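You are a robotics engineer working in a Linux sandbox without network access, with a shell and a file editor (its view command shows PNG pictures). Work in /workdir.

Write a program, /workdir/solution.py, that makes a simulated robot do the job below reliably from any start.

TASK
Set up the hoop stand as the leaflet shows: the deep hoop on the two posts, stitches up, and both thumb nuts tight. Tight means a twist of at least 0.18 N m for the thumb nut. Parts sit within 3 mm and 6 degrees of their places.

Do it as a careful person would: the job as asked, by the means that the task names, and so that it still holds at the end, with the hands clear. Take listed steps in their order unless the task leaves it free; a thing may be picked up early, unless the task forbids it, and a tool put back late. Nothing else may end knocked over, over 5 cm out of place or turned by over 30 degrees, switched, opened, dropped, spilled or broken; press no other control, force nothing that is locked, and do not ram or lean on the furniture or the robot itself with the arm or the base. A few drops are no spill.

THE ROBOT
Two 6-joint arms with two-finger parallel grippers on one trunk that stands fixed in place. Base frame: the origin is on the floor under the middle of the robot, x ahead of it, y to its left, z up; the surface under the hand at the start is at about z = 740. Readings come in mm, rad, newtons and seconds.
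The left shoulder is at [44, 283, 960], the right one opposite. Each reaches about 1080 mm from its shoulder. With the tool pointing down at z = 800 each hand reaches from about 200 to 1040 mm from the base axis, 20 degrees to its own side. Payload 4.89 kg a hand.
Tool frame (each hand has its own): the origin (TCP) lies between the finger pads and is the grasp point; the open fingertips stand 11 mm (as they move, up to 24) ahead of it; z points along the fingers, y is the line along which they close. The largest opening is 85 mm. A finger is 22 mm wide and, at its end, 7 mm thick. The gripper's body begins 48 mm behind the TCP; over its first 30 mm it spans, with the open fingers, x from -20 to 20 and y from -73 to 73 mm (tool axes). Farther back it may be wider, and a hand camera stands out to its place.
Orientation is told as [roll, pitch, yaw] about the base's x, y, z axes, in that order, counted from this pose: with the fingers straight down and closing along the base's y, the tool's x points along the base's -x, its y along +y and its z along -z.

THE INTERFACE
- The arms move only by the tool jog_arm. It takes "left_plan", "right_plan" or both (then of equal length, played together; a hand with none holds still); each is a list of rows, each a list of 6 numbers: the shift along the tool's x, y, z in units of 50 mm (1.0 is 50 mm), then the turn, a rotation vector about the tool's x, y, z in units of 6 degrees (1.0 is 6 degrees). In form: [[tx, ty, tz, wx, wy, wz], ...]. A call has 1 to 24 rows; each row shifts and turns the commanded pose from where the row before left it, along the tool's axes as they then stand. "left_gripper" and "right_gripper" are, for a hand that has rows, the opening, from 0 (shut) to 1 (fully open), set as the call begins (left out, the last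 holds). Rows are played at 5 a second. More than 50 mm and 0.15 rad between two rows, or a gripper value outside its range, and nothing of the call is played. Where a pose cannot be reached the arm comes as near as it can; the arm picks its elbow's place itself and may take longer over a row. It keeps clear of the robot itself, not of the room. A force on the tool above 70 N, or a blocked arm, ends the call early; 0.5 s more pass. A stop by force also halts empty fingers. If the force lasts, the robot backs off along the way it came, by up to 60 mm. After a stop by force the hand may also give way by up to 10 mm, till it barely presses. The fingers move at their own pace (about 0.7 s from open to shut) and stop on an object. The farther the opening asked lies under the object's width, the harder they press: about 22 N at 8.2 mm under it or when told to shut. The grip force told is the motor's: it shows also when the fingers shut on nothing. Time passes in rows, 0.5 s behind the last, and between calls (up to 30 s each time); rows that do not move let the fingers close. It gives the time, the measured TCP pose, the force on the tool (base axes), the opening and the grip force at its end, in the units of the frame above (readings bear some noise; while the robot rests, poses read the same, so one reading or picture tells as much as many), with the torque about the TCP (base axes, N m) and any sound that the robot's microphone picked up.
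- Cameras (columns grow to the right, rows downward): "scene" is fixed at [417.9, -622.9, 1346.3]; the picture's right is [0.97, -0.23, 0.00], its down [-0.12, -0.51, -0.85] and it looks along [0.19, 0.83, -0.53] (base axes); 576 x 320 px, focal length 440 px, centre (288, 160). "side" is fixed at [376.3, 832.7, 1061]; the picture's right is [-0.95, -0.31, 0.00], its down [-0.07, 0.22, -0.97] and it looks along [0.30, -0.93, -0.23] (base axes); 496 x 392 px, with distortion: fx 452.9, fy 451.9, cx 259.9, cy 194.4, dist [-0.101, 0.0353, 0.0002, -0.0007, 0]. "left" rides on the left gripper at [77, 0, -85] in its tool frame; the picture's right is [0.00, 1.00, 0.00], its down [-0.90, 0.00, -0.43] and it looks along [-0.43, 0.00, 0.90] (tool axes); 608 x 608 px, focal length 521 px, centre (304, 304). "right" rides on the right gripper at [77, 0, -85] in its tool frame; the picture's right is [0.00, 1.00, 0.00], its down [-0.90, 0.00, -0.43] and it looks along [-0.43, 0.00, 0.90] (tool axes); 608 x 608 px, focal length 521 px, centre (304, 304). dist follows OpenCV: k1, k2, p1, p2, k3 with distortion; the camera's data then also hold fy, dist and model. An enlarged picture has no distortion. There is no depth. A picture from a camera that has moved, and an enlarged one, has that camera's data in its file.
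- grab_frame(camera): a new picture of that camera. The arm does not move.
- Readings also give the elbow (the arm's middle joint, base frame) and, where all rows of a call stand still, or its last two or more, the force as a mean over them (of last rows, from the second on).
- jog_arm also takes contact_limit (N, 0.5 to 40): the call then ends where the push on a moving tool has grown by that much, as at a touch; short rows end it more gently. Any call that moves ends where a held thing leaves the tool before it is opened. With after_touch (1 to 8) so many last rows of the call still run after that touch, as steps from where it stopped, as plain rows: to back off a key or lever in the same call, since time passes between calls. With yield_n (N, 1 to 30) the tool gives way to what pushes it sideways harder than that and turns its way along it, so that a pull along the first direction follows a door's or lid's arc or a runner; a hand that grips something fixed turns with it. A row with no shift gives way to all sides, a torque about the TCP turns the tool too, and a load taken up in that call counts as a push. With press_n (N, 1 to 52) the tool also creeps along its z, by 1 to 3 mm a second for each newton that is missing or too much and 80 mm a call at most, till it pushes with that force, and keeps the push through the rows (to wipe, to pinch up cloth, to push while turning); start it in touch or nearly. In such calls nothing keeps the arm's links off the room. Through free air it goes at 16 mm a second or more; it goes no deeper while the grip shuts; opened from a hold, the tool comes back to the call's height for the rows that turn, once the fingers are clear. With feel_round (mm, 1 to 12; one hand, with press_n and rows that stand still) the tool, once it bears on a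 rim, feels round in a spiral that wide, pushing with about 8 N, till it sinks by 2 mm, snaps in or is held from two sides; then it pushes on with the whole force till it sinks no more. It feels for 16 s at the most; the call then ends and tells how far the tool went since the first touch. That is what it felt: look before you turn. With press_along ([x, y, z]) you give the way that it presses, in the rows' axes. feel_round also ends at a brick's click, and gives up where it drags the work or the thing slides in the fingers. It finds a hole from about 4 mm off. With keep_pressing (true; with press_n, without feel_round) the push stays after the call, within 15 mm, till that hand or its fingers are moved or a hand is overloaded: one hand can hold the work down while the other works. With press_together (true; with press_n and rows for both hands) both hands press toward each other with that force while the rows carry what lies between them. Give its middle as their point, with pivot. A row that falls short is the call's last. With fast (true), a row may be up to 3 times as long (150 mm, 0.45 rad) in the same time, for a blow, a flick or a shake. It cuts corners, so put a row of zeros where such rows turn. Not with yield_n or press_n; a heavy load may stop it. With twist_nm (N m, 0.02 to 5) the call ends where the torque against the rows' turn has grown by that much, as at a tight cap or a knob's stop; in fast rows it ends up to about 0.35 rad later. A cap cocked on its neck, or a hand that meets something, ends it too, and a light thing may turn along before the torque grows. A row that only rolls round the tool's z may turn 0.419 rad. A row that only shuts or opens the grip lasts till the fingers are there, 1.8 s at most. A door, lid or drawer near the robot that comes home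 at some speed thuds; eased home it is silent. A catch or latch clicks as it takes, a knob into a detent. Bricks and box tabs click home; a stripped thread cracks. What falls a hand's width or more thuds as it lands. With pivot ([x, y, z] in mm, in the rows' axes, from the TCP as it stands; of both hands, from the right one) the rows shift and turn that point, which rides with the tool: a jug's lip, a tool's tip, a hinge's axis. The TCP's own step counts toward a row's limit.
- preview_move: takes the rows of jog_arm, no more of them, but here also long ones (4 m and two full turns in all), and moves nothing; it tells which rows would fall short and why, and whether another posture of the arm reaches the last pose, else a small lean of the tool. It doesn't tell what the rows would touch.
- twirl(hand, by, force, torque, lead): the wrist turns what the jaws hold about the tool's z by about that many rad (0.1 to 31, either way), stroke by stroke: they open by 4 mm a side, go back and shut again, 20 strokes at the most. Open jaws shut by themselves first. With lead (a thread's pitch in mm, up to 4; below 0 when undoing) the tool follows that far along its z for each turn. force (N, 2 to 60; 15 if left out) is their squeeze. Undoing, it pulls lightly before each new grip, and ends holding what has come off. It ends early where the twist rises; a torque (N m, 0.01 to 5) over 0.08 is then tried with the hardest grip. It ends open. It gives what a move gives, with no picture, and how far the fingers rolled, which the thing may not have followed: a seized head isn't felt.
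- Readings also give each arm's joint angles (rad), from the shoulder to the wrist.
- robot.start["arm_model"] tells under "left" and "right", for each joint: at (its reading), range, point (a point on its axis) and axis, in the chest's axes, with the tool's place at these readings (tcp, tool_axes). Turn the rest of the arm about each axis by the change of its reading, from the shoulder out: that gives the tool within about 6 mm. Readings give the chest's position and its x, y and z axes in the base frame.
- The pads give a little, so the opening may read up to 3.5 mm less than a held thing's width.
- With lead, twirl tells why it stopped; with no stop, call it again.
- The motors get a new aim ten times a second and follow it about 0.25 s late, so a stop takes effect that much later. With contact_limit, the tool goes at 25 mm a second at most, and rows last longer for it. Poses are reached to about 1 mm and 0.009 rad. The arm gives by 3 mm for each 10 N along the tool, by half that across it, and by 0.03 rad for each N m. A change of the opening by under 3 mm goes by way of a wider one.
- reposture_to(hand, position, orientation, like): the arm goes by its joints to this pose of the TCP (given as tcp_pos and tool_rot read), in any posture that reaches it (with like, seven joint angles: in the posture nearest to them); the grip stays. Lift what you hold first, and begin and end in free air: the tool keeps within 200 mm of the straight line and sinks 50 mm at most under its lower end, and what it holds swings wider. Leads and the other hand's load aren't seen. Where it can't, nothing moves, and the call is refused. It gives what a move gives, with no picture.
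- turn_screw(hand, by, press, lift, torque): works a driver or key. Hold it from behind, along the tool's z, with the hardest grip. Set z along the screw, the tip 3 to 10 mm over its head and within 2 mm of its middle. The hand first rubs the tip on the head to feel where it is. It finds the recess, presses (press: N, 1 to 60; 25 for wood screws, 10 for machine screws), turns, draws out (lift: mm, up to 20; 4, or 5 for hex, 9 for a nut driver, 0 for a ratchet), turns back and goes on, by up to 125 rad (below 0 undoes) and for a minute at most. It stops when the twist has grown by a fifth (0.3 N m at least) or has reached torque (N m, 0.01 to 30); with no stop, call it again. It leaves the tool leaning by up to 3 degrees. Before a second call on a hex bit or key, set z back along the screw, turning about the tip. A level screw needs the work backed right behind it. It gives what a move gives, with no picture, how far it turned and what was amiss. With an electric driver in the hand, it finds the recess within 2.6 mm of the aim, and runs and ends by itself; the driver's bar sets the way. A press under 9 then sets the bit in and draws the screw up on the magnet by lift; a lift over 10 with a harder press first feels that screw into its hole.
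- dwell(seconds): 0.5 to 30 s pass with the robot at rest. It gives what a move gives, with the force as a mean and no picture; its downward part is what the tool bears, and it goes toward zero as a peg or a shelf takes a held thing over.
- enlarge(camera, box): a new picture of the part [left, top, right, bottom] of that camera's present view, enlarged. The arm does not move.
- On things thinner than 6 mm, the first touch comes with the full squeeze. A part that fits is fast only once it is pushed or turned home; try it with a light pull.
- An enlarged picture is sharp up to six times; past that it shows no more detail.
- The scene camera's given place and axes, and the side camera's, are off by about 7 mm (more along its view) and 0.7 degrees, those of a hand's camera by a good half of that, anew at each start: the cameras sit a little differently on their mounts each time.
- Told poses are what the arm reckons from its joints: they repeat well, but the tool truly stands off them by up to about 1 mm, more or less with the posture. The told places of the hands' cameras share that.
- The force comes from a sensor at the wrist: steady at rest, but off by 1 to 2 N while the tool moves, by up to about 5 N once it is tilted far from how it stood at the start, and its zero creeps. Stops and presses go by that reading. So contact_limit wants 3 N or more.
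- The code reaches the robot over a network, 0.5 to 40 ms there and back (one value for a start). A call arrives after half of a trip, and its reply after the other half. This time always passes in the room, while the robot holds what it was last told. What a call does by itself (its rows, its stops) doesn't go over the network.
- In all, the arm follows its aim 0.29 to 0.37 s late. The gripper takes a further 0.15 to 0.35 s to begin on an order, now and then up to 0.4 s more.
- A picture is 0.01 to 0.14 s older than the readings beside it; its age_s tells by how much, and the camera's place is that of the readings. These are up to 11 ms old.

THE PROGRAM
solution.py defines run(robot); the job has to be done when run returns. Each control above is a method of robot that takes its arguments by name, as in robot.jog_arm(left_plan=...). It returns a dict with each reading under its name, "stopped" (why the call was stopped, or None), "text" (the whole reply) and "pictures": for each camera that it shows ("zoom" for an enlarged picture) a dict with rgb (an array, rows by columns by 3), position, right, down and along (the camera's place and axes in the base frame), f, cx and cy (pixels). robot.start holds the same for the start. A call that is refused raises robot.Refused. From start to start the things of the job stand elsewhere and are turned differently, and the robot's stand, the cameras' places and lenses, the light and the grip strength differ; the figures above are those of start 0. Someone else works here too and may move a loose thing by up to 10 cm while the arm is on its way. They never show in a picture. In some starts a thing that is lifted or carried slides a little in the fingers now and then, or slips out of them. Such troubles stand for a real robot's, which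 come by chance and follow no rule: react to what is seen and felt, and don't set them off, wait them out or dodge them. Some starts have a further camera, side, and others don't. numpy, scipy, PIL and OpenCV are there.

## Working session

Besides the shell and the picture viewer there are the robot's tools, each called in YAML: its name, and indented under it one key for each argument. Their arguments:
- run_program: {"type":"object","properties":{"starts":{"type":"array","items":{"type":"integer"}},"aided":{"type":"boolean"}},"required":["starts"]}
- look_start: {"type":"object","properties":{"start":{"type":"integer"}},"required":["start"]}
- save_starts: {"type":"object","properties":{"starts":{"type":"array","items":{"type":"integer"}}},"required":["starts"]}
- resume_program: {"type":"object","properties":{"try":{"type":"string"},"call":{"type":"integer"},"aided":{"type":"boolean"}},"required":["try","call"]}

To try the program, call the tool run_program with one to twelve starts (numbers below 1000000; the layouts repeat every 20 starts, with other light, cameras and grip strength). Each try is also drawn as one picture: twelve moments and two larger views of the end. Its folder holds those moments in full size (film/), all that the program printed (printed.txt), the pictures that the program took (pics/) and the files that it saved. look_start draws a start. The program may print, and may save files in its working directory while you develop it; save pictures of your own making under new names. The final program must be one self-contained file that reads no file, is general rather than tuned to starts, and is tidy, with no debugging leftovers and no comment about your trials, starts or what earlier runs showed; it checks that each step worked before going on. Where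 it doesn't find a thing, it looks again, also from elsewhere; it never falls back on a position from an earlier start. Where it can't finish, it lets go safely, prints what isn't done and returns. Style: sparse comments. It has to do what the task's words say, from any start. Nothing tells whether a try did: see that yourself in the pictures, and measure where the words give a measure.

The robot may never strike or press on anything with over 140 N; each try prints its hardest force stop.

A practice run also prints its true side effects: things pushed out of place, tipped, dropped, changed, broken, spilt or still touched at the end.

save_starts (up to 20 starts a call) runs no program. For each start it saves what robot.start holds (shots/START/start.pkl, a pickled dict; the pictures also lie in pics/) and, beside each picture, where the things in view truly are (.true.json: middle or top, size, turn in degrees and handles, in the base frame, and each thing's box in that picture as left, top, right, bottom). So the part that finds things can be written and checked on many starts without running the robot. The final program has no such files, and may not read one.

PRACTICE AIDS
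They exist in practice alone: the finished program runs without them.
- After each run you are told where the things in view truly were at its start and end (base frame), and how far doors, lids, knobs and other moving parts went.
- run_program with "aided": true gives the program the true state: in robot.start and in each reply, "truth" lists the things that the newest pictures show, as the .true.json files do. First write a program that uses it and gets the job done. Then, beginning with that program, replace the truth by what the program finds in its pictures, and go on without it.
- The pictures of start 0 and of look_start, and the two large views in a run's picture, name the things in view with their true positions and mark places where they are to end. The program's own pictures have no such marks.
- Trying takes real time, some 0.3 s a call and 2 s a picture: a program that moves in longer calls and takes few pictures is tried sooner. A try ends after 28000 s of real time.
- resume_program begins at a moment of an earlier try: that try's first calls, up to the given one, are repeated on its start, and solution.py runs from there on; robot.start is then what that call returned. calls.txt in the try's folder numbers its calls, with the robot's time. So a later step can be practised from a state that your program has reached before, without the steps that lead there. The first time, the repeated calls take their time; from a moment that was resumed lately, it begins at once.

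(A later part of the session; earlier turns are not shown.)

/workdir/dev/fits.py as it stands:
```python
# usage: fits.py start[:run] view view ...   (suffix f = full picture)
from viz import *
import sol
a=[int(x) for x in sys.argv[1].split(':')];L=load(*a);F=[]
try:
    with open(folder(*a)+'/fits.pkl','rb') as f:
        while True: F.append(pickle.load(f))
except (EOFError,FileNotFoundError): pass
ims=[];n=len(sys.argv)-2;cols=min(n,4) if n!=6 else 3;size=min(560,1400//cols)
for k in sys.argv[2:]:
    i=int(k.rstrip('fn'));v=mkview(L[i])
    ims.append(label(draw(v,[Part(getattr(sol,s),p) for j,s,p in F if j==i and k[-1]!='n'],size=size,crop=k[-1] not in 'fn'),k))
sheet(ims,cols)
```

```bash
cd /workdir; grep -n "" runs/020_start23/log.txt | grep -v '  view' | sed -n 1,200p | awk '/take  post p\[548/{f=1} f' | head -50 | cut -c1-220; ls runs/020_start23
```

```text
160:> take  post p[548.7, 81.5, 752.0] r[-1.571, -0.0, 0.387] [4 from 41.676]
161:  #128 jog_arm r 14 {'right_gripper': 1.0} t 330.7 [429.0, -478.8, 1052.0] [-0.005, 0.004, -0.004] F [0.4, 0.1, 0.0] T [-0.03, 0.06, -0.02] w 85.3 0.0  
162:  #129 jog_arm r 1 {} t 331.5 [429.2, -479.8, 1049.8] [-0.003, -0.005, -0.004] F [0.2, 0.5, 0.3] T [-0.08, 0.03, 0.0] w 85.3 0.1  
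163:  #130 jog_arm l 24 {'left_gripper': 0.54} t 336.9 [472.6, 279.2, 935.7] [0.009, 0.681, 1.733] F [-3.9, -0.5, 0.6] T [0.09, -0.41, 0.35] w 46.2 0.1  
164:  #131 jog_arm l 7 {'left_gripper': 0.54} t 339.0 [478.3, 251.3, 919.9] [0.007, 0.772, 1.962] F [-3.5, -1.0, 0.7] T [0.14, -0.29, 0.34] w 46.2 0.0  
166:  #133 jog_arm l 1 {} t 339.9 [478.2, 251.2, 919.9] [0.007, 0.771, 1.97] F [-3.2, -1.1, 0.7] T [0.16, -0.25, 0.32] w 46.2 0.0  
167:  #134 jog_arm l 24 {'contact_limit': 4.0} t 345.4 [509.8, 173.3, 833.6] [0.007, 0.771, 1.97] F [-2.9, -0.6, 0.3] T [0.08, -0.26, 0.27] w 46.2 0.1  
168:  #135 jog_arm l 11 {'contact_limit': 4.0} t 348.2 [524.2, 137.5, 794.2] [0.007, 0.771, 1.97] F [-3.4, -0.6, 0.8] T [0.13, -0.27, 0.32] w 46.2 0.0  
170:  #137 jog_arm l 1 {} t 349.2 [524.2, 138.5, 794.4] [0.007, 0.771, 1.97] F [-3.2, -1.8, 0.6] T [0.24, -0.25, 0.34] w 46.2 0.0  
171:  #138 jog_arm l 1 {} t 350.0 [524.9, 140.8, 795.4] [-0.004, 0.773, 1.953] F [-3.4, -1.5, 0.4] T [0.16, -0.29, 0.35] w 46.2 0.0  
172:  #139 jog_arm l 8 {'contact_limit': 4.0} t 352.2 [535.2, 115.2, 767.1] [-0.005, 0.773, 1.951] F [-3.7, -1.4, 0.4] T [0.17, -0.31, 0.4] w 46.2 0.1  
173:  #140 jog_arm l 3 {'left_gripper': 0.0} t 354.1 [535.2, 115.3, 767.0] [-0.005, 0.773, 1.953] F [-3.6, -1.2, 0.4] T [0.16, -0.32, 0.38] w 24.1 38.4  {'left_mean force': [-3.68, -1.42, 0.39], 'right_mean force': [0.4,
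174:> lower_onto  left post+1
175:< route [4 from [517.8, 157.2, 813.3] z[0.26, -0.64, -0.72]] [[518.0, 157.0, 813.0], [518.0, 157.0, 813.0], [675.0, 31.0, 852.0], [675.0, 31.0, 852.0]] 
176:  #141 jog_arm l 5 {} t 357.5 [517.7, 157.4, 813.1] [-0.005, 0.773, 1.953] F [-2.9, -0.9, -1.0] T [0.04, -0.27, 0.28] w 24.1 39.2  
177:  #142 jog_arm l 24 {} t 362.9 [540.1, 138.9, 819.6] [-0.002, 0.543, 1.56] F [-2.6, -0.4, 0.2] T [0.07, -0.29, 0.18] w 24.1 39.1  
178:  #143 jog_arm l 24 {} t 368.4 [594.4, 94.7, 833.0] [-0.003, -0.002, 0.604] F [0.0, 0.6, -0.3] T [-0.1, -0.01, 0.01] w 24.1 38.9  
179:  #144 jog_arm l 24 {} t 373.8 [649.8, 50.4, 847.3] [0.002, -0.564, -0.374] F [-1.9, -1.9, -2.1] T [0.19, -0.28, 0.18] w 24.1 38.7  
180:  #145 jog_arm l 24 {} t 379.2 [673.6, 30.9, 852.9] [-0.002, -0.803, -0.794] F [-2.4, -0.6, -1.0] T [0.03, -0.23, 0.23] w 24.1 38.8  
181:  #146 jog_arm l 1 {} t 380.0 [673.6, 30.9, 852.9] [0.0, -0.803, -0.794] F [-2.5, -0.8, -0.7] T [0.07, -0.2, 0.23] w 24.1 38.9  
183:< watch_load  v49 p[685.4, 18.5, 816.8] r[-0.0, -0.007, -0.794] [0.92  nan 0.95  nan] hold p[14.1, -0.3, 37.3] r[3.141, -0.796, -3.141] 
184:< track  v49 b[623.1, -40.7, 769.6] r[-0.0, 0.0, 0.778] [0.96 0.82 1.    nan] 
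185:  #148 jog_arm l 1 {} t 381.3 [673.3, 33.2, 852.6] [0.006, -0.798, -0.798] F [-2.2, -1.6, -1.5] T [0.12, -0.25, 0.26] w 24.1 38.5  
186:  #149 jog_arm l 1 {} t 382.1 [674.3, 32.9, 852.7] [0.007, -0.796, -0.798] F [-2.5, -1.4, -1.8] T [0.05, -0.3, 0.26] w 24.1 38.6  
187:  #150 jog_arm l 1 {} t 382.9 [674.2, 32.9, 852.5] [0.007, -0.796, -0.798] F [-2.1, -1.1, -1.8] T [0.04, -0.28, 0.23] w 24.1 38.9  
188:  #151 jog_arm l 1 {} t 383.8 [673.1, 33.9, 852.3] [0.005, -0.796, -0.798] F [-2.5, -1.6, -1.7] T [0.09, -0.28, 0.28] w 24.1 39.0  
189:  #152 jog_arm l 1 {} t 384.6 [674.5, 33.0, 852.3] [0.007, -0.796, -0.798] F [-2.2, -1.1, -1.3] T [0.05, -0.24, 0.23] w 24.1 39.1  
191:< watch_load  v50 p[686.1, 20.7, 816.5] r[0.004, -0.001, -0.793] [0.82  nan 0.95  nan] hold p[13.8, -0.6, 37.2] r[3.14, -0.795, -3.141] 
192:< track  v50 b[623.2, -41.0, 769.6] r[-0.0, 0.0, 0.778] [0.96 0.82 1.    nan] 
193:  #154 jog_arm l 2 {} t 386.0 [673.1, 33.0, 830.1] [0.005, -0.796, -0.798] F [-2.0, -2.1, -0.2] T [0.23, -0.13, 0.28] w 24.1 38.9  
194:  #155 jog_arm l 1 {} t 386.8 [674.4, 32.9, 830.2] [0.005, -0.796, -0.798] F [-2.1, -1.7, -0.7] T [0.15, -0.17, 0.26] w 24.1 39.1  
195:  #156 jog_arm l 18 {'contact_limit': 4.0} t 391.1 [675.2, 32.5, 806.2] [0.005, -0.798, -0.798] F [-2.2, -1.1, 2.8] T [0.07, -0.13, 0.2] w 24.1 38.7  
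197:!! watch_load the post does not sit in the fingers as it should v51 p[686.8, 20.3, 770.4] r[0.003, -0.003, -0.795] [nan nan nan nan]
198:< route [4 from [642.9, 66.2, 849.5] z[0.5, -0.51, -0.7]] [[643.0, 66.0, 849.0], [643.0, 66.0, 849.0], [535.0, 115.0, 814.0], [535.0, 115.0, 814.0]] 
199:  #158 jog_arm l 5 {} t 394.1 [642.8, 65.8, 849.5] [0.014, -0.796, -0.784] F [-1.0, -3.9, -9.9] T [0.1, -0.48, 0.86] w 24.1 38.8  
200:  #159 jog_arm l 1 {} t 394.9 [643.2, 66.6, 850.0] [0.002, -0.801, -0.791] F [1.0, -4.5, -9.0] T [0.13, -0.45, 0.98] w 24.5 38.8  
201:  #160 jog_arm l 24 {} t 400.4 [627.2, 73.9, 845.6] [-0.003, -0.569, -0.417] F [-0.5, -1.3, -1.2] T [0.15, -0.07, 0.1] w 24.1 38.5  
202:  #161 jog_arm l 24 {} t 405.8 [590.1, 91.6, 832.2] [-0.005, -0.016, 0.54] F [0.6, -0.4, -0.4] T [0.08, 0.08, 0.01] w 24.1 38.8  
203:  #162 jog_arm l 24 {} t 411.2 [552.4, 108.8, 820.4] [0.007, 0.541, 1.513] F [-2.2, -0.2, -0.7] T [0.01, -0.25, 0.15] w 24.1 39.0  
204:  #163 jog_arm l 24 {} t 416.6 [535.4, 117.3, 814.7] [0.004, 0.777, 1.937] F [-3.1, -1.5, -0.1] T [0.17, -0.25, 0.35] w 24.1 38.8  
205:  #164 jog_arm l 1 {} t 417.5 [535.5, 117.3, 814.5] [0.004, 0.777, 1.937] F [-3.0, -1.5, 0.0] T [0.2, -0.25, 0.31] w 24.1 38.8  
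206:  #165 jog_arm l 1 {} t 418.3 [534.7, 114.6, 813.6] [0.003, 0.777, 1.958] F [-2.8, -1.4, -0.3] T [0.15, -0.22, 0.3] w 24.1 38.6  
207:  #166 jog_arm l 23 {'contact_limit': 4.0} t 423.5 [534.3, 114.6, 768.8] [0.003, 0.777, 1.958] F [-2.4, -1.4, 0.3] T [0.21, -0.16, 0.27] w 24.1 38.5  
208:  #167 jog_arm l 3 {'left_gripper': 0.47} t 425.1 [534.2, 114.6, 768.8] [0.003, 0.777, 1.958] F [-2.8, -1.0, 0.4] T [0.13, -0.22, 0.3] w 40.1 0.0  {'left_mean force': [-2.61, -1.2, 0.54], 'right_mean force': [0.16, 0
209:> survey 
210:  #168 jog_arm l 17 {} t 429.2 [477.9, 253.7, 920.1] [0.002, 0.777, 1.957] F [-4.2, -1.5, 0.2] T [0.14, -0.37, 0.41] w 40.1 0.1  
211:  #169 jog_arm l 24 {'left_gripper': 1.0} t 434.6 [593.3, 157.0, 1110.7] [-0.004, 0.37, 0.058] F [0.3, 1.0, 0.8] T [-0.14, -0.01, 0.04] w 85.3 0.2  
212:  #170 jog_arm l 3 {'left_gripper': 1.0} t 435.8 [596.7, 154.7, 1116.4] [-0.002, 0.356, 0.002] F [0.2, 1.2, 0.1] T [-0.17, -0.01, 0.05] w 85.3 0.1  
214:  #172 jog_arm l 19 {'left_gripper': 1.0} t 440.3 [614.3, 122.1, 1108.6] [-0.005, 0.144, -1.497] F [1.0, 0.5, 0.5] T [-0.08, 0.14, 0.02] w 85.3 0.1  
216:  #174 jog_arm l 19 {'left_gripper': 1.0} t 444.9 [645.6, 4.8, 1117.0] [-0.005, 0.323, -0.003] F [0.1, 1.4, 0.7] T [-0.19, 0.0, 0.05] w 85.3 0.0  
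calls.txt
film
film.png
fits.pkl
log.txt
pics
printed.txt
solution.py
states.pkl
views.pkl
```

```bash
cd /workdir/dev; export OMP_NUM_THREADS=1; python3 fits.py 23:020 50 51; cat src/2_vision.py
```

```text
# ---------------------------------------------------------------- pictures

def ramp(values, zero, one):
    return np.clip((values - zero) / (one - zero), 0, 1)


def sample(image, pixels, outside=0.0):
    """Bilinear samples of an image at an array of (column, row) pairs."""
    count = pixels[..., 0].size
    table = np.resize(np.clip(pixels, -1e4, 1e4).astype(np.float32), (count // 1024 + 1, 1024, 2))
    values = cv2.remap(image, table, None, cv2.INTER_LINEAR, borderValue=(outside,) * 4)
    return values.reshape(-1, *image.shape[2:])[:count].reshape(pixels.shape[:-1] + image.shape[2:])


class View:
    """A picture from a hand's camera; mount is the correction to that camera's told pose."""

    def __init__(self, picture, mount, fingers):
        self.fingers = fingers
        self.told = pose_of(picture['position'])
        axes = np.stack([picture['right'], picture['down'], picture['along']], 1)
        self.told[:3, :3] = Rotation.from_matrix(axes).as_matrix()
        self.focal, self.centre = picture['f'], np.array([picture['cx'], picture['cy']]) - 0.5
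        self.rgb = np.ascontiguousarray(picture['rgb'], np.uint8)
        self.remount(mount)
        self.analyse()

    def analyse(self):
        """Balances the colours on the grey bench, then maps materials and edge directions."""
        rgb = cv2.GaussianBlur(self.rgb.astype(np.float32), (0, 0), 0.8)
        coarse = rgb[::4, ::4].reshape(-1, 3)
        grey = coarse[(np.ptp(coarse, axis=1) < 0.24 * coarse.max(1)) & (coarse.max(1) > 85)
                      & (coarse[:, 1] < 1.04 * coarse[:, [0, 2]].max(1))]
        white = np.median(grey, 0) if len(grey) > 400 else np.array([165, 155, 145], np.float32)
        rgb /= white
        hue, saturation, value = cv2.split(cv2.cvtColor(rgb, cv2.COLOR_RGB2HSV))
        hue = wrap(hue, 360.0)

        def band(low, high):
            return ramp(hue, low - 3, low) * ramp(hue, high + 3, high)

        beech = band(26, 46) * ramp(saturation, 0.16, 0.27) * ramp(value, 0.2, 0.3)
        pale = ramp(saturation, 0.3, 0.18)
        green = band(75, 170) * ramp(saturation, 0.08, 0.14)
        glare = np.maximum(ramp(self.rgb[..., :2].min(2).astype(np.float32), 228, 248), ramp(value, 1.17, 1.3))
        brass = band(37, 74) * ramp(saturation, 0.1, 0.24)
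        to_warm = cv2.distanceTransform((np.maximum(beech, brass) < 0.5).astype(np.uint8), cv2.DIST_L2, 3)
        self.colours = {
            'warm': 1 / (1 + to_warm / 4),
            'beech': beech,
            'walnut': band(-15, 25) * ramp(saturation, 0.06, 0.15) * ramp(value, 1.3, 1.0),
            'brass': np.maximum(brass, glare),
            'yellow': cv2.dilate(cv2.erode(band(42, 68) * ramp(saturation, 0.2, 0.3), np.ones((4, 4))), np.ones((10, 10))),
            'steel': pale,
            'cloth': np.maximum(pale * ramp(value, 0.6, 0.9), beech),
            'bench': np.maximum(ramp(saturation, 0.16, 0.12), green) * ramp(value, 0.3, 0.4)}
        red, green, blue = cv2.split(rgb)
        self.tones = cv2.merge([(red + green + blue) / 3, 0.8 * (red - blue), 0.8 * (red - green)])
        dx, dy = (cv2.Sobel(self.tones, cv2.CV_32F, *order, scale=1 / 8) for order in ((1, 0), (0, 1)))
        xx, yy, xy = (dx * dx).sum(2), (dy * dy).sum(2), (dx * dy).sum(2)
        self.grain = cv2.GaussianBlur(cv2.merge([xx - yy, 2 * xy]) / (xx + yy + 0.03 ** 2)[..., None], (0, 0), 1.0)

    def remount(self, mount):
        self.camera = self.told @ pose_of(mount[:3], mount[3:])
        self.eye, self.calibrated = self.camera[:3, 3], np.any(mount)

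    def project(self, points):
        local = (points - self.eye) @ self.camera[:3, :3]
        return local[..., :2] / np.maximum(local[..., 2:], 1.0) * self.focal + self.centre

    def on_plane(self, pixels, z):
        rays = np.c_[(pixels - self.centre) / self.focal, np.ones(len(pixels))] @ self.camera[:3, :3].T
        return self.eye + rays * ((z - self.eye[2]) / rays[:, 2:])

    def sees(self, points, others=()):
        pixels = self.project(points)
        seen = ((pixels > 6) & (pixels < np.array(self.rgb.shape[1::-1]) - 7)).all(-1)
        for part in (self.fingers, *others):
            if seen.any():
                seen[seen] = ~part.hides(self.eye, points[seen])
        return seen

    def edges(self, part, others=()):
        points, tangents, marks = part.shape.edges(apply(inverse(part.pose), self.eye), self.focal)
        points, tangents = apply(part.pose, points), tangents @ part.pose[:3, :3].T
        seen = self.sees(points, others)
        return points[seen], tangents[seen], marks[seen]

    def normals(self, points, tangents):
        along = unit(self.project(points + 0.1 * tangents) - self.project(points))
        return np.stack([-along[..., 1], along[..., 0]], -1)

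    def edge_match(self, points, normals):
        """From 1 where the picture has an edge with that normal to -1 where it has one across."""
        grain = sample(self.grain, self.project(points))
        x, y = normals[..., 0], normals[..., 1]
        return grain[..., 0] * (x * x - y * y) + grain[..., 1] * 2 * x * y

    def edge_offsets(self, pixels, normals, reach):
        """How far along each normal the likeliest edge lies (pixels), and how clear it is."""
        steps = np.arange(-reach - 1.5, reach + 1.6, 0.5)
        lines = pixels[:, None] + steps[:, None] * normals[:, None]
        sideways = (normals[:, ::-1] * (-1.5, 1.5))[:, None]
        profile = sum(sample(self.tones, lines + k * sideways) for k in (-1, 0, 1)) / 3
        slope = norm(profile[:, 2:] - profile[:, :-2])
        before, middle, after, steps = slope[:, :-2], slope[:, 1:-1], slope[:, 2:], steps[2:-2]
        merit = np.sqrt(middle) * ((middle >= before) & (middle > after)) * np.exp(-0.7 * (steps / reach) ** 2)
        best = np.arange(len(pixels)), merit.argmax(1)
        bend = np.maximum(2 * middle[best] - before[best] - after[best], 1e-6)
        offsets = steps[best[1]] + np.clip(0.25 * (after[best] - before[best]) / bend, -0.5, 0.5)
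        return offsets, ramp(middle[best], 0.008, 0.03) * (merit[best] > 0)

    def colour(self, name, points):
        return sample(self.colours[name], self.project(points))


# ---------------------------------------------------------------- fitting shapes to pictures

def slide(part, views, offsets, turns=((0, 0, 0),), others=(), centre=None):
    """The part at whichever of the shifts and turns matches the pictures' edges best."""
    centre = part.place if centre is None else centre
    best, best_score = part, -np.inf
    for turn in turns:
        trial = part.at(turned(part.pose, turn, centre))
        scores, count = np.zeros(len(offsets)), 10
        for view in views:
            points, tangents, _ = view.edges(trial, others)
            if len(points):
                scores += view.edge_match(points + offsets[:, None], view.normals(points, tangents)).sum(1)
                count += len(points)
        if scores.max() / count > best_score:
            best, best_score = trial.at(shifted(trial.pose, offsets[scores.argmax()])), scores.max() / count
    return best


def ticks(half, step):
    return np.arange(-int(half / step), int(half / step) + 1) * step


def slide_flat(part, views, reach, swing=0.0, others=()):
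    step = min(norm(view.eye - part.place) / view.focal for view in views) * 2
    lever = norm(part.hull()[:, :2] - part.place[:2]).max()
    offsets = grid(ticks(reach, step), ticks(reach, step), [0])
    return slide(part, views, offsets, np.outer(ticks(swing, 1.5 * step / lever), EZ), others)


def refine(part, views, slack, others=(), frame=None):
    """Fits the part's edges; slack is how far it may shift along and turn about the frame's axes."""
    frame = pose_of(part.place) if frame is None else frame
    axes, centre = frame[:3, :3].T, frame[:3, 3]
    stiffness = np.diag(1 / np.maximum(slack, 1e-5) ** 2)
    moved = np.zeros(6)
    for reach in (6, 5, 4, 3, 2.5, 2.5):
        lhs, rhs = stiffness.copy(), -stiffness @ moved
        for view in views:
            points, tangents, _ = view.edges(part, others)
            if not len(points):
                continue
            pixels, normals = view.project(points), view.normals(points, tangents)
            offsets, clear = view.edge_offsets(pixels, normals, reach)
            motions = [axis + 0 * points for axis in axes] + [np.cross(axis, points - centre) for axis in axes]
            rates = np.stack([((view.project(points + 1e-3 * m) - pixels) * normals).sum(1) for m in motions], 1) * 1e3
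            weights = 0.5 * clear / (1 + (offsets / (0.35 * reach)) ** 2)
            lhs += rates.T @ (rates * weights[:, None])
            rhs += rates.T @ (offsets * weights)
        step = np.linalg.solve(lhs, rhs)
        moved += step
        part = part.at(shifted(turned(part.pose, step[3:] @ axes, centre), step[:3] @ axes))
        centre = centre + step[:3] @ axes
    return part


def support(part, view, others=()):
    """The shares of the part's outline, marks, colours and patches that the picture bears out; nan where unseen."""
    points, tangents, marks = view.edges(part, others)
    if len(points) < 20:
        return np.full(4, np.nan)
    normals = view.normals(points, tangents)
    offsets, clear = view.edge_offsets(view.project(points), normals, 3)
    leeway = np.maximum(1.0, 0.4 * view.focal / norm(points - view.eye))
    met = (np.abs(offsets) < leeway) & (clear > 0.2) & (view.edge_match(points, normals) > 0.05)
    eye, tints, patches = apply(inverse(part.pose), view.eye), [], []
    for solid, skin in zip(part.shape.solids, part.shape.skins):
        skin = apply(part.pose, skin[~part.shape.hides(eye, skin, -0.05)])
        skin = skin[view.sees(skin, others)]
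        if solid.colour and len(skin):
            tints.extend(view.colour(solid.colour, skin))
    for patch, colour, facing in part.shape.patches:
        patch = apply(part.pose, patch[unit(eye - patch) @ facing > 0.5])
        if len(patch):
            patches.extend(view.colour(colour, patch)[view.sees(patch, others)])
    samples = zip((met[~marks], met[marks], tints, patches), (8, 18, 8, 12))
    return np.array([np.mean(values) if len(values) >= least else np.nan for values, least in samples])


def evidence(part, views, others=()):
    """Each kind of support, averaged over the pictures that show it."""
    table = np.array([support(part, view, others) for view in views])
    kinds = [column[np.isfinite(column)].mean() for column in table.T if np.isfinite(column).any()]
    return np.array(kinds if len(kinds) >= 2 else [0.0])


def credence(part, views, others=()):
    return evidence(part, views, others).min()


def witnesses(part, views, others=(), least=CREDIBLE):
    """The pictures that show the part, give or take the cameras' errors."""
    return [view for view in views
            if credence(refine(part, [view], (0.5, 0.5, 0.5, 0, 0, 0), others), [view], others) > least]


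def calibrate(views, fits, height, others=()):
    """The camera mount under which a level part at that height, fitted in each view alone, is in one place."""
    sightings = []
    for view, fit in zip(views, fits):
        points, tangents, _ = view.edges(fit, others)
        pixels, normals = view.project(points), view.normals(points, tangents)
        offsets, clear = view.edge_offsets(pixels, normals, 2.5)
        sightings.append((view, apply(inverse(fit.pose), points), pixels + offsets[:, None] * normals,
                          normals * np.sqrt(clear / (1 + (offsets / 0.8) ** 2))[:, None]))
    yaws = [fit.yaw - wrap(fit.yaw - fits[0].yaw, np.pi) for fit in fits]

    def misfit(x):
        gaps = []
        for (view, points, pixels, normals), yaw, wobble in zip(sightings, yaws, x[10:].reshape(-1, 6)):
            view.remount(x[:6] + wobble)
            gaps.extend(((view.project(apply(flat(*x[6:9], yaw + x[9]), points)) - pixels) * normals).sum(1))
        return np.r_[gaps, (x - start) / slack]

    slack = np.r_[[3] * 3, [0.006] * 3, 50, 50, 0.7, 1, ([0.15] * 3 + [0.0005] * 3) * len(views)]
    start = np.r_[np.zeros(6), fits[0].place[:2], height, 0, np.zeros(6 * len(views))]
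    x = least_squares(misfit, start, x_scale=slack).x
    if np.abs((x - start) / slack).max() > 5:
        raise Setback('the pictures taken to calibrate the camera disagree')
    return x[:6]
```

View /workdir/dev/v.png

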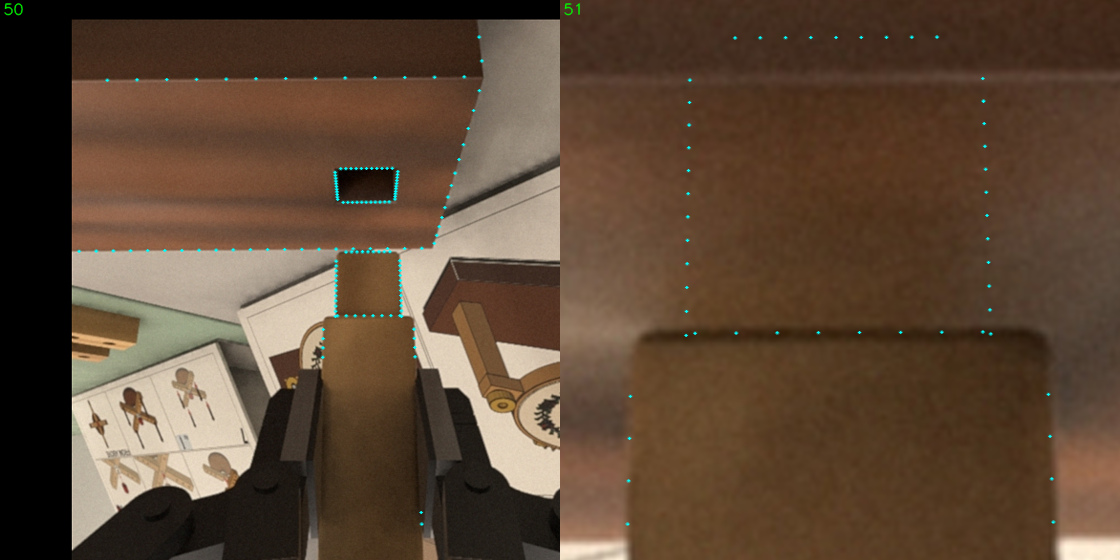

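```bash
cd /workdir; dev/lg 020_start24 150 | head -30; echo; dev/lg 020_start21 150 | head -40; echo; dev/lg 020_start20 150 | head -60
```

```text
< read 00000 TRUE
> take  post p[424,117,760] [4 from 8.224]
!! DROP post [516   8.5 884]
< read 00000 TRUE
> take  post p[497,72,760] [4 from 6.924]
> take  post p[424,61,760] [4 from 7.967]
> take  hoop h[582,200,739] [4 from 11]
!! DROP hoop [508  86 894]
< read 11000 TRUE
> take  hoop h[567,166,739] [4 from 11]
> take  nut t[435,-120,740] [4 from 6.730]
!! DROP nut [479 -94 883]
< read 11100 TRUE
> take  nut t[419,-112,740] [4 from 6.647]
!! DROP nut [461 -94  874]
< read 11100 TRUE
> take  nut t[404,-105,740] [4 from 6.671]
> take  nut t[392,-16,740] [4 from 5.802]
!! lower_onto the held thing left the tool
< read 11110 TRUE
< strays 35@[627,-123,746]
< identify  v100 t[579,-123,749] r[-1.762,-1.571,0] [0.19 0.44 0.05] lost 1
< strays
!! fill a nut was not found 
< read 11110 TRUE
< strays 46@[596,-14,878] 27@[598,-121,751]
< identify  v121 t[596,35,874] r[1.435,-1.571,0] [0.29 0.44 0.25] lost 1
< identify  v126 t[584,-109,749] r[1.603,-1.571,0] [0.25 0.43 0.07] lost 1
< strays 25@[662,-220,770]
< identify  v139 t[668,-222,761] r[-3.049,1.01,0.192] [0.27 0.32 0.3 ] lost 1

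< read 00000 TRUE
> take  post p[424,117,760] [4 from 7.847]
> take  post p[424,61,759] [4 from 7.872]
> take  hoop h[571,257,739] [4 from 11]
!! DROP hoop [500 225 917]
< read 11000 TRUE
> take  hoop h[574,227,739] [4 from 11]
> take  nut t[366,86,740] [4 from 7.445]
!! DROP nut [358  19 821]
< read 11100 TRUE
< strays 39@[727,-18,772] 24@[736,-58,803] 27@[611,-32,887]
< identify  v64 t[724,-18,771] r[1.24,0.379,1.77] [0.21 0.46 0.14] lost 1
< identify  v69 t[729,-56,791] r[1.058,0.104,0.933] [0.18 0.71 0.24] lost 1
< strays 50@[731,-38,790]
< identify  v82 t[722,-14,773] r[-1.328,-0.335,-1.726] [0.26 0.61 0.12] lost 1
> take  nut t[421,189,740] [4 from 7.640]
!! DROP nut [430 166 866]
< read 11100 TRUE
> take  nut t[423,182,740] [4 from 12]
< detour ([4 from 38],[414,213,753] z[0.5,0.87,0])  
> take  nut t[423,182,754] r[3.142,0,0] [4 from 38]
!! take the nut is not where it was v103 t[418,177,754] r[3.142,-0,-1.833] [0.08 0.   0.    nan]
< read 11110 TRUE
< strays 27@[612,-30,886] 32@[726,-17,774] 28@[737,-58,804]
< identify  v112 t[602,-27,880] r[-1.161,0.578,-1.699] [0.3  0.61 0.44] lost 1
< identify  v117 t[725,-26,771] r[-1.179,0.903,-0.807] [0.21 0.71 0.11] lost 1
< strays 46@[733,-41,793]
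< identify  v130 t[723,-13,772] r[-0.57,-1.262,-2.584] [0.39 0.54 0.1 ] lost 1
!! fill a nut was not found 
< read 11110 TRUE
< strays 27@[726,-13,779]
< identify  v143 t[732,-23,786] r[-2.378,-0.994,2.159] [0.17 0.71 0.1 ] lost 1
< strays 93@[609,416,786] 23@[615,-38,885] 43@[732,-37,786]
< identify  v156 t[611,410,763] r[-1.337,-1.571,0] [0.19 0.43 0.  ] lost 1
< identify  v161 t[603,-30,874] r[1.221,-0.608,1.386] [0.33 0.46 0.44] lost 1
!! fill a nut was not found 
< read 11110 TRUE
< strays 49@[776,201,866] 41@[728,-17,772]
< identify  v174 t[773,204,850] r[0.887,-0.243,1.642] [0.3  0.46 0.61] lost 1
< identify  v179 t[736,-14,774] r[-2.013,-1.14,2.325] [0.24 0.46 0.12] lost 1

< read 00000 TRUE
> take  post p[574,117,760] [4 from 9.081]
> take  post p[574,61,760] [4 from 9.449]
< detour ([4 from 8.115],[572,-19,740] z[0,0,1])  
> take  nut t[628,21,740] [4 from 8.115]
!! DROP nut [579 -15 797]
< read 11000 TRUE
< detour ([4 from 7.924],[632,-59,740] z[0,0,1])  
> take  nut t[638,-47,740] [4 from 7.924]
> take  hoop h[661,231,739] [4 from 12]
!! lower_onto the held thing left the tool
< read 11000 TRUE
> take  hoop h[642,242,739] [4 from 11]
!! DROP hoop [599 231 918]
< read 11000 TRUE
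> take  hoop h[649,222,740] [4 from 12]
!! lower_onto the held thing left the tool
< read 11000 TRUE
> take  hoop h[645,223,739] [4 from 11]
> take  nut t[586,-10,740] [4 from 7.857]
!! DROP nut [595 -32 857]
< read 11100 TRUE
> take  nut t[553,-19,740] [4 from 7.763]
!! lower_onto the held thing left the tool
< read 11100 TRUE
> take  nut t[552,-23,740] [4 from 7.771]
!! fill the nut did not stay in its place 
< read 11110 TRUE
> take  nut t[633,-59,740] [4 from 10]
< read 11111 TRUE
```

```bash
cd /workdir; grep -v '  view' runs/020_start24/log.txt | awk '/take  thumb nut t\[392/{f=1} f' | head -22 | cut -c1-250 | tail -12; grep -n -i -e 'thud' -e 'sound' -e 'heard' runs/020_start24/log.txt | cut -c1-200 | head; tail -5 runs/020_start24/printed.txt | cut -c1-300
```

```text
  #305 jog_arm r 4 {} t 678.8 [334.1, -16.2, 806.5] [-0.003, 0.0, 0.52] F [-0.6, -0.8, -0.4] T [0.12, -0.07, 0.01] w 0.0 16.5  {'heard': 'thud'}
  #306 jog_arm r 24 {} t 679.6 [334.3, -16.2, 806.6] [-0.003, 0.0, 0.52] F [-0.5, -0.7, -0.8] T [0.11, -0.07, 0.0] w 0.0 16.5 STOP stopped in row 2 (right hand): the held thing left the tool; the commanded pose is now the measured one {'heard': 'thud
!! lower_onto the right hand was stopped in row 2 (right hand): the held thing left the tool; the commanded pose is now the measured one 
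  #307 jog_arm r 3 {'right_gripper': 0.47} t 681.5 [334.3, -16.1, 806.6] [-0.003, 0.0, 0.52] F [-0.7, -1.0, -0.5] T [0.15, -0.1, 0.0] w 39.9 0.1  {'left_mean force': [0.72, -0.24, 0.22], 'right_mean force': [-0.59, -0.96, -0.39]}
> survey 
  #308 jog_arm r 9 {} t 684.0 [333.4, -15.6, 920.3] [-0.003, 0.0, 0.52] F [-1.1, -0.5, -0.5] T [0.08, -0.15, 0.0] w 39.9 0.0  
  #309 jog_arm r 10 {'right_gripper': 1.0} t 686.7 [559.0, -37.8, 1116.6] [-0.004, 0.351, -0.003] F [-0.6, -0.8, 0.1] T [0.09, -0.07, -0.04] w 85.0 0.0  
  #311 jog_arm r 19 {'right_gripper': 1.0} t 691.2 [576.5, -4.9, 1108.5] [0.004, 0.152, 1.499] F [-1.0, -0.6, -0.6] T [0.08, -0.13, 0.04] w 85.0 0.1  
  #313 jog_arm r 18 {'right_gripper': 1.0} t 695.6 [585.4, 112.5, 1115.0] [-0.003, 0.258, 0.0] F [-0.7, -1.1, -0.2] T [0.15, -0.1, -0.05] w 85.0 0.1  
  #315 jog_arm r 8 {'right_gripper': 1.0} t 697.9 [395.7, 12.6, 1078.4] [-0.002, -0.098, 0.0] F [0.0, -0.5, -0.6] T [0.08, -0.02, 0.01] w 85.0 0.1  
  #317 jog_arm r 17 {'right_gripper': 1.0} t 702.1 [430.3, -479.9, 1050.5] [-0.002, -0.003, 0.0] F [-1.0, -0.4, -0.5] T [0.06, -0.14, 0.01] w 85.0 0.1  
  #318 jog_arm l 11 {'left_gripper': 1.0} t 705.0 [559.3, 180.2, 1116.3] [0.007, 0.344, 0.002] F [-0.2, 0.3, -0.2] T [-0.08, 0.0, 0.02] w 85.0 0.1  
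409:  #305 jog_arm r 4 {} t 678.8 [334.1, -16.2, 806.5] [-0.003, 0.0, 0.52] F [-0.6, -0.8, -0.4] T [0.12, -0.07, 0.01] w 0.0 16.5  {'heard': 'thud'}
410:  #306 jog_arm r 24 {} t 679.6 [334.3, -16.2, 806.6] [-0.003, 0.0, 0.52] F [-0.5, -0.7, -0.8] T [0.11, -0.07, 0.0] w 0.0 16.5 STOP stopped in row 2 (right hand): the held thing left the tool; the 
Setback: a thumb nut was not found.
Setback: a thumb nut was not found.
Setback: a thumb nut was not found.
Setback: a thumb nut was not found.
Not done: a thumb nut is not in its place.
```

View /workdir/runs/020_start24/film.png

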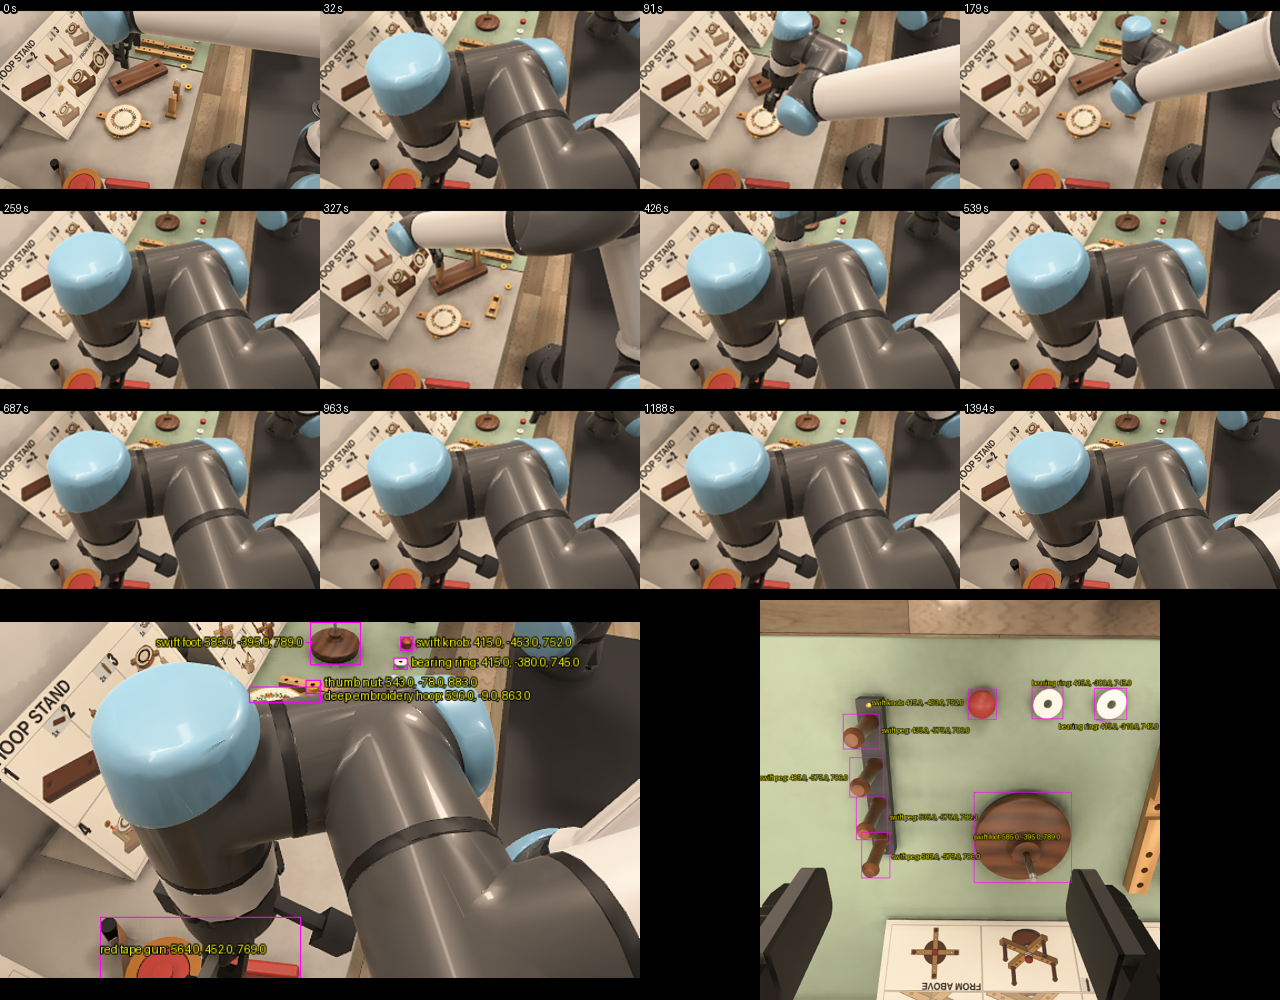

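```bash
cd /workdir/dev; grep -n "def overlaps" -B2 -A8 src/1_shapes.py; cat src/3_search.py
```

```text
325-        return self.shape.distance(apply(inverse(self.pose), points))
326-
327:    def overlaps(self, other):
328-        return min(other.distance(self.hull()).min(), other.distance(self.middle)) < -4
329-
330-    def hides(self, eye, points, grow=0.7):
331-        into = inverse(self.pose)
332-        return self.shape.hides(apply(into, eye), apply(into, points), grow)


# ---------------------------------------------------------------- searching the bench

CELL = 2.0
AREA = np.stack(np.meshgrid(np.arange(300, 1000, CELL), np.arange(-400, 550, CELL), [0], indexing='ij'), -1)[:, :, 0]


def rings(*radii):
    return np.vstack([spokes(int(4 * radius) + 4) * radius for radius in radii])


def patch(x, y):
    return grid(ticks(x, CELL), ticks(y, CELL), [0])


def frame(x, y):
    return np.vstack([grid(ticks(x, CELL), [-y, y], [0]), grid([-x, x], ticks(y, CELL), [0])])


class Look:
    """How a resting shape looks from above.

    Each sign is (height, points, colour, whether the points show that colour); rests are the poses
    that the shape may then have, and period is the turn after which the signs repeat.
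    """

    def __init__(self, shape, rests, period, signs, tries):
        self.shape, self.rests, self.period, self.signs, self.tries = shape, rests, period, signs, tries
        self.size = max(norm(points).max() for _, points, _, _ in signs)
        self.yaws = np.linspace(0, period, int(period * self.size / 9) + 1, endpoint=False)

    def guesses(self, view):
        """Yields the poses at which the picture's colours fit best."""
        maps = {(z, colour): view.colour(colour, AREA + EZ * z) for z, _, colour, _ in self.signs}
        best, best_yaw = np.zeros((2, *AREA.shape[:2]))
        for yaw in self.yaws:
            score = 1.0
            for z, points, colour, shown in self.signs:
                cells = np.round(apply(flat(0, 0, 0, yaw), points)[:, :2] / CELL).astype(int)
                kernel = np.zeros((2 * np.abs(cells).max() + 1,) * 2, np.float32)
                np.add.at(kernel, tuple((cells + len(kernel) // 2).T), 1 / len(cells))
                share = cv2.filter2D(maps[z, colour], -1, kernel, borderType=cv2.BORDER_CONSTANT)
                score = score * (share if shown else 1 - share)
            best_yaw[score > best], best = yaw, np.maximum(best, score)
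        for _ in range(self.tries):
            cell = np.unravel_index(best.argmax(), best.shape)
            if best[cell] < 0.12:
                return
            yield flat(*AREA[cell], best_yaw[cell])
            best[norm(AREA - AREA[cell]) < 16] = 0


BASE_LOOK = Look(BASE, [flat(0, 0, BENCH + BASE_HEIGHT)], np.pi,
                 [(BENCH + 24, patch(112, 42), 'walnut', True), (BENCH + 24, frame(124, 54), 'walnut', False)], 2)
HOOP_LOOK = Look(HOOP, [flat(0, 0, BENCH)], np.pi,
                 [(BENCH + CLOTH, rings(64), 'beech', True), (BENCH + CLOTH, rings(10, 52, 57), 'steel', True),
                  (BENCH + CLOTH, grid([-98, -78, -74, -70, 70, 74, 78, 98], ticks(10, CELL), [0]), 'beech', True)], 1)
NUT_LOOK = Look(NUT, [flat(0, 0, BENCH), flat(0, 0, BENCH) @ upended(7)], 0.0,
                [(BENCH + 12, rings(8, 10, 12), 'brass', True), (BENCH + 12, rings(17, 19), 'brass', False)], 6)
POST_LOOK = Look(POST, [flat(0, 0, BENCH + TENON, yaw) for yaw in np.arange(6) * np.pi / 12], 0.0,
                 [(BENCH + z, rings(7, 11), 'beech', True) for z in (30, 50, 70, 90, 103)]
                 + [(BENCH + 103, rings(21), 'beech', False), (BENCH + 123, rings(1, 2), 'beech', False)], 6)


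def on_bench(part, views, reach, others=(), sag=0.5):
    """The resting part fitted within that reach of where it is thought to be."""
    swing = {NUT: 0.0, POST: 0.13}.get(part.shape, 0.07)
    part = slide_flat(part, views, reach, swing, others)
    if views[0].calibrated:
        return refine(part, views, (5, 5, sag if swing else 0.1, 0, 0, swing), others)
    axes = np.array([EX, EY, unit(views[0].eye - part.place)])
    part = slide(part, views, grid(ticks(7, 1), ticks(7, 1), ticks(15, 2.5)) @ axes, others=others)
    return refine(slide_flat(part, views, 2, swing / 2, others), views, (5, 5, 5, 0.02, 0.02, swing), others)


def sightings(look, views, others=(), hints=()):
    """Fits of parts with that look to single pictures, the most credible first."""
    scored = []
    for view in views:
        guesses = [Part(look.shape, guess @ rest) for guess in look.guesses(view) for rest in look.rests]
        for guess in (*guesses, *hints):
            part = on_bench(guess, [view], 7 + look.size / 10, others)
            scored.append((credence(part, [view], others), part))
    return [part for score, part in sorted(scored, key=lambda pair: -pair[0]) if score > CREDIBLE]


def search(look, views, others=(), hints=()):
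    """The parts with that look that several pictures show, the best supported first."""
    scored, tried = [], []
    for part in sightings(look, views, others, hints):
        if all(norm(part.place - place) > 2.5 for place in tried):
            tried.append(part.place)
            shown = witnesses(part, views, others)
            if len(shown) >= 2:
                part = on_bench(part, shown, 0, others, 0.1)
                scored.append((len(shown) * credence(part, shown, others), part))
    found = []
    for _, part in sorted(scored, key=lambda pair: -pair[0]):
        if not any(part.overlaps(other) for other in found):
            found.append(part)
    return found


def on_map(chart, points):
    """Looks the points up in a chart that has a value for each cell of AREA."""
    return sample(chart.astype(np.float32), (points - AREA[0, 0])[..., 1::-1] / CELL)


def footprint(parts, margin):
    return np.any([part.distance(AREA + EZ * part.middle[2]) < margin for part in parts], 0)


def bare_share(views, others):
    """For each cell of the bench, the share of the pictures that see it in which it is bare."""
    points = AREA + EZ * BENCH
    seen = [view.sees(points, others) for view in views]
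    return sum(view.colour('bench', points) * mask for view, mask in zip(views, seen)) / np.maximum(sum(seen), 1)


def stands_out(view, others, backdrop, points):
    """Which of the points look yellow, or are seen against the base, the cloth or what was bare bench."""
    pixels = view.project(points)
    behind = view.on_plane(pixels, BENCH)
    plain, yellow = on_map(backdrop, behind) > 0.9, view.colour('yellow', points) > 0.6
    for part in others:
        clear = ~part.hides(view.eye, behind, 4.0)
        plain &= clear | (part.shape is BASE)
        yellow &= clear | (part.shape is not NUT)
    for cloth in (part.point(z=CLOTH) for part in others if part.shape is HOOP):
        plain |= norm(view.on_plane(pixels, cloth[2]) - cloth) < 57
    return plain | yellow


def loose_matter(views, others, backdrop, points):
    """How surely each point, going by the pictures, lies in wood or brass that is none of the known parts."""
    warm = np.array([view.colour('warm', points) > 0.7 for view in views])
    likely, surety = warm.sum(0) >= 2, np.zeros(len(points))
    for other in others:
        likely[likely] = other.distance(points[likely]) > 4
    seen = np.array([view.sees(points[likely], others) for view in views])
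    warm = warm[:, likely] & seen
    telling = (warm & [stands_out(view, others, backdrop, points[likely]) for view in views]).sum(0)
    surety[likely] = ((warm.sum(0) >= 0.8 * seen.sum(0)) & (telling >= 2)) * telling / (seen.sum(0) + 1)
    return surety


def tumble(core, cloud, views, random):
    """The pose near the cloud in which the core's points best cover wood or brass in the pictures."""
    count, kept, lever = 800, 100, norm(core - core.mean(0)).max()
    corner = cloud.min(0) - 20
    near = np.zeros(np.int_(np.ptp(cloud, axis=0) / 4) + 11, bool)
    near[tuple(np.int_((cloud - corner) / 4).T)] = True
    near = ndimage.binary_dilation(near, iterations=3)
    arms = core - core.mean(0)
    turns = Rotation.random(count, random)
    places = random.choice(cloud, count) - turns.apply(random.choice(arms, count))
    for step in np.geomspace(lever / 4, 0.4, 40):
        points = arms @ turns.as_matrix().transpose(0, 2, 1) + places[:, None]
        allowed = ndimage.map_coordinates(near, (points - corner).T / 4 - 0.5, order=0).T & (points[..., 2] > BENCH)
        best = np.argsort(-(sum(view.colour('warm', points) for view in views) * allowed).mean(1))[:kept]
        parents = np.resize(best, count)
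        shifts, swings = random.normal(0, step, (2, count, 3)) * (np.arange(count) >= kept)[:, None]
        places, turns = places[parents] + shifts, Rotation.from_rotvec(swings / lever) * turns[parents]
    return pose_of(places[0], turns[0].as_rotvec()) @ pose_of(-core.mean(0))


def levelled(part):
    """The part turned onto its nearest side."""
    if part.shape is NUT:
        part = part.at(part.pose @ flat(0, 0, 0, bearing(part.pose[2])))
    up = max([*part.pose[:3, :3].T, *-part.pose[:3, :3].T], key=lambda axis: axis[2])
    return part.at(turned(part.pose, unit(np.cross(up, EZ)) * np.arccos(min(up[2], 1)), part.middle))
```

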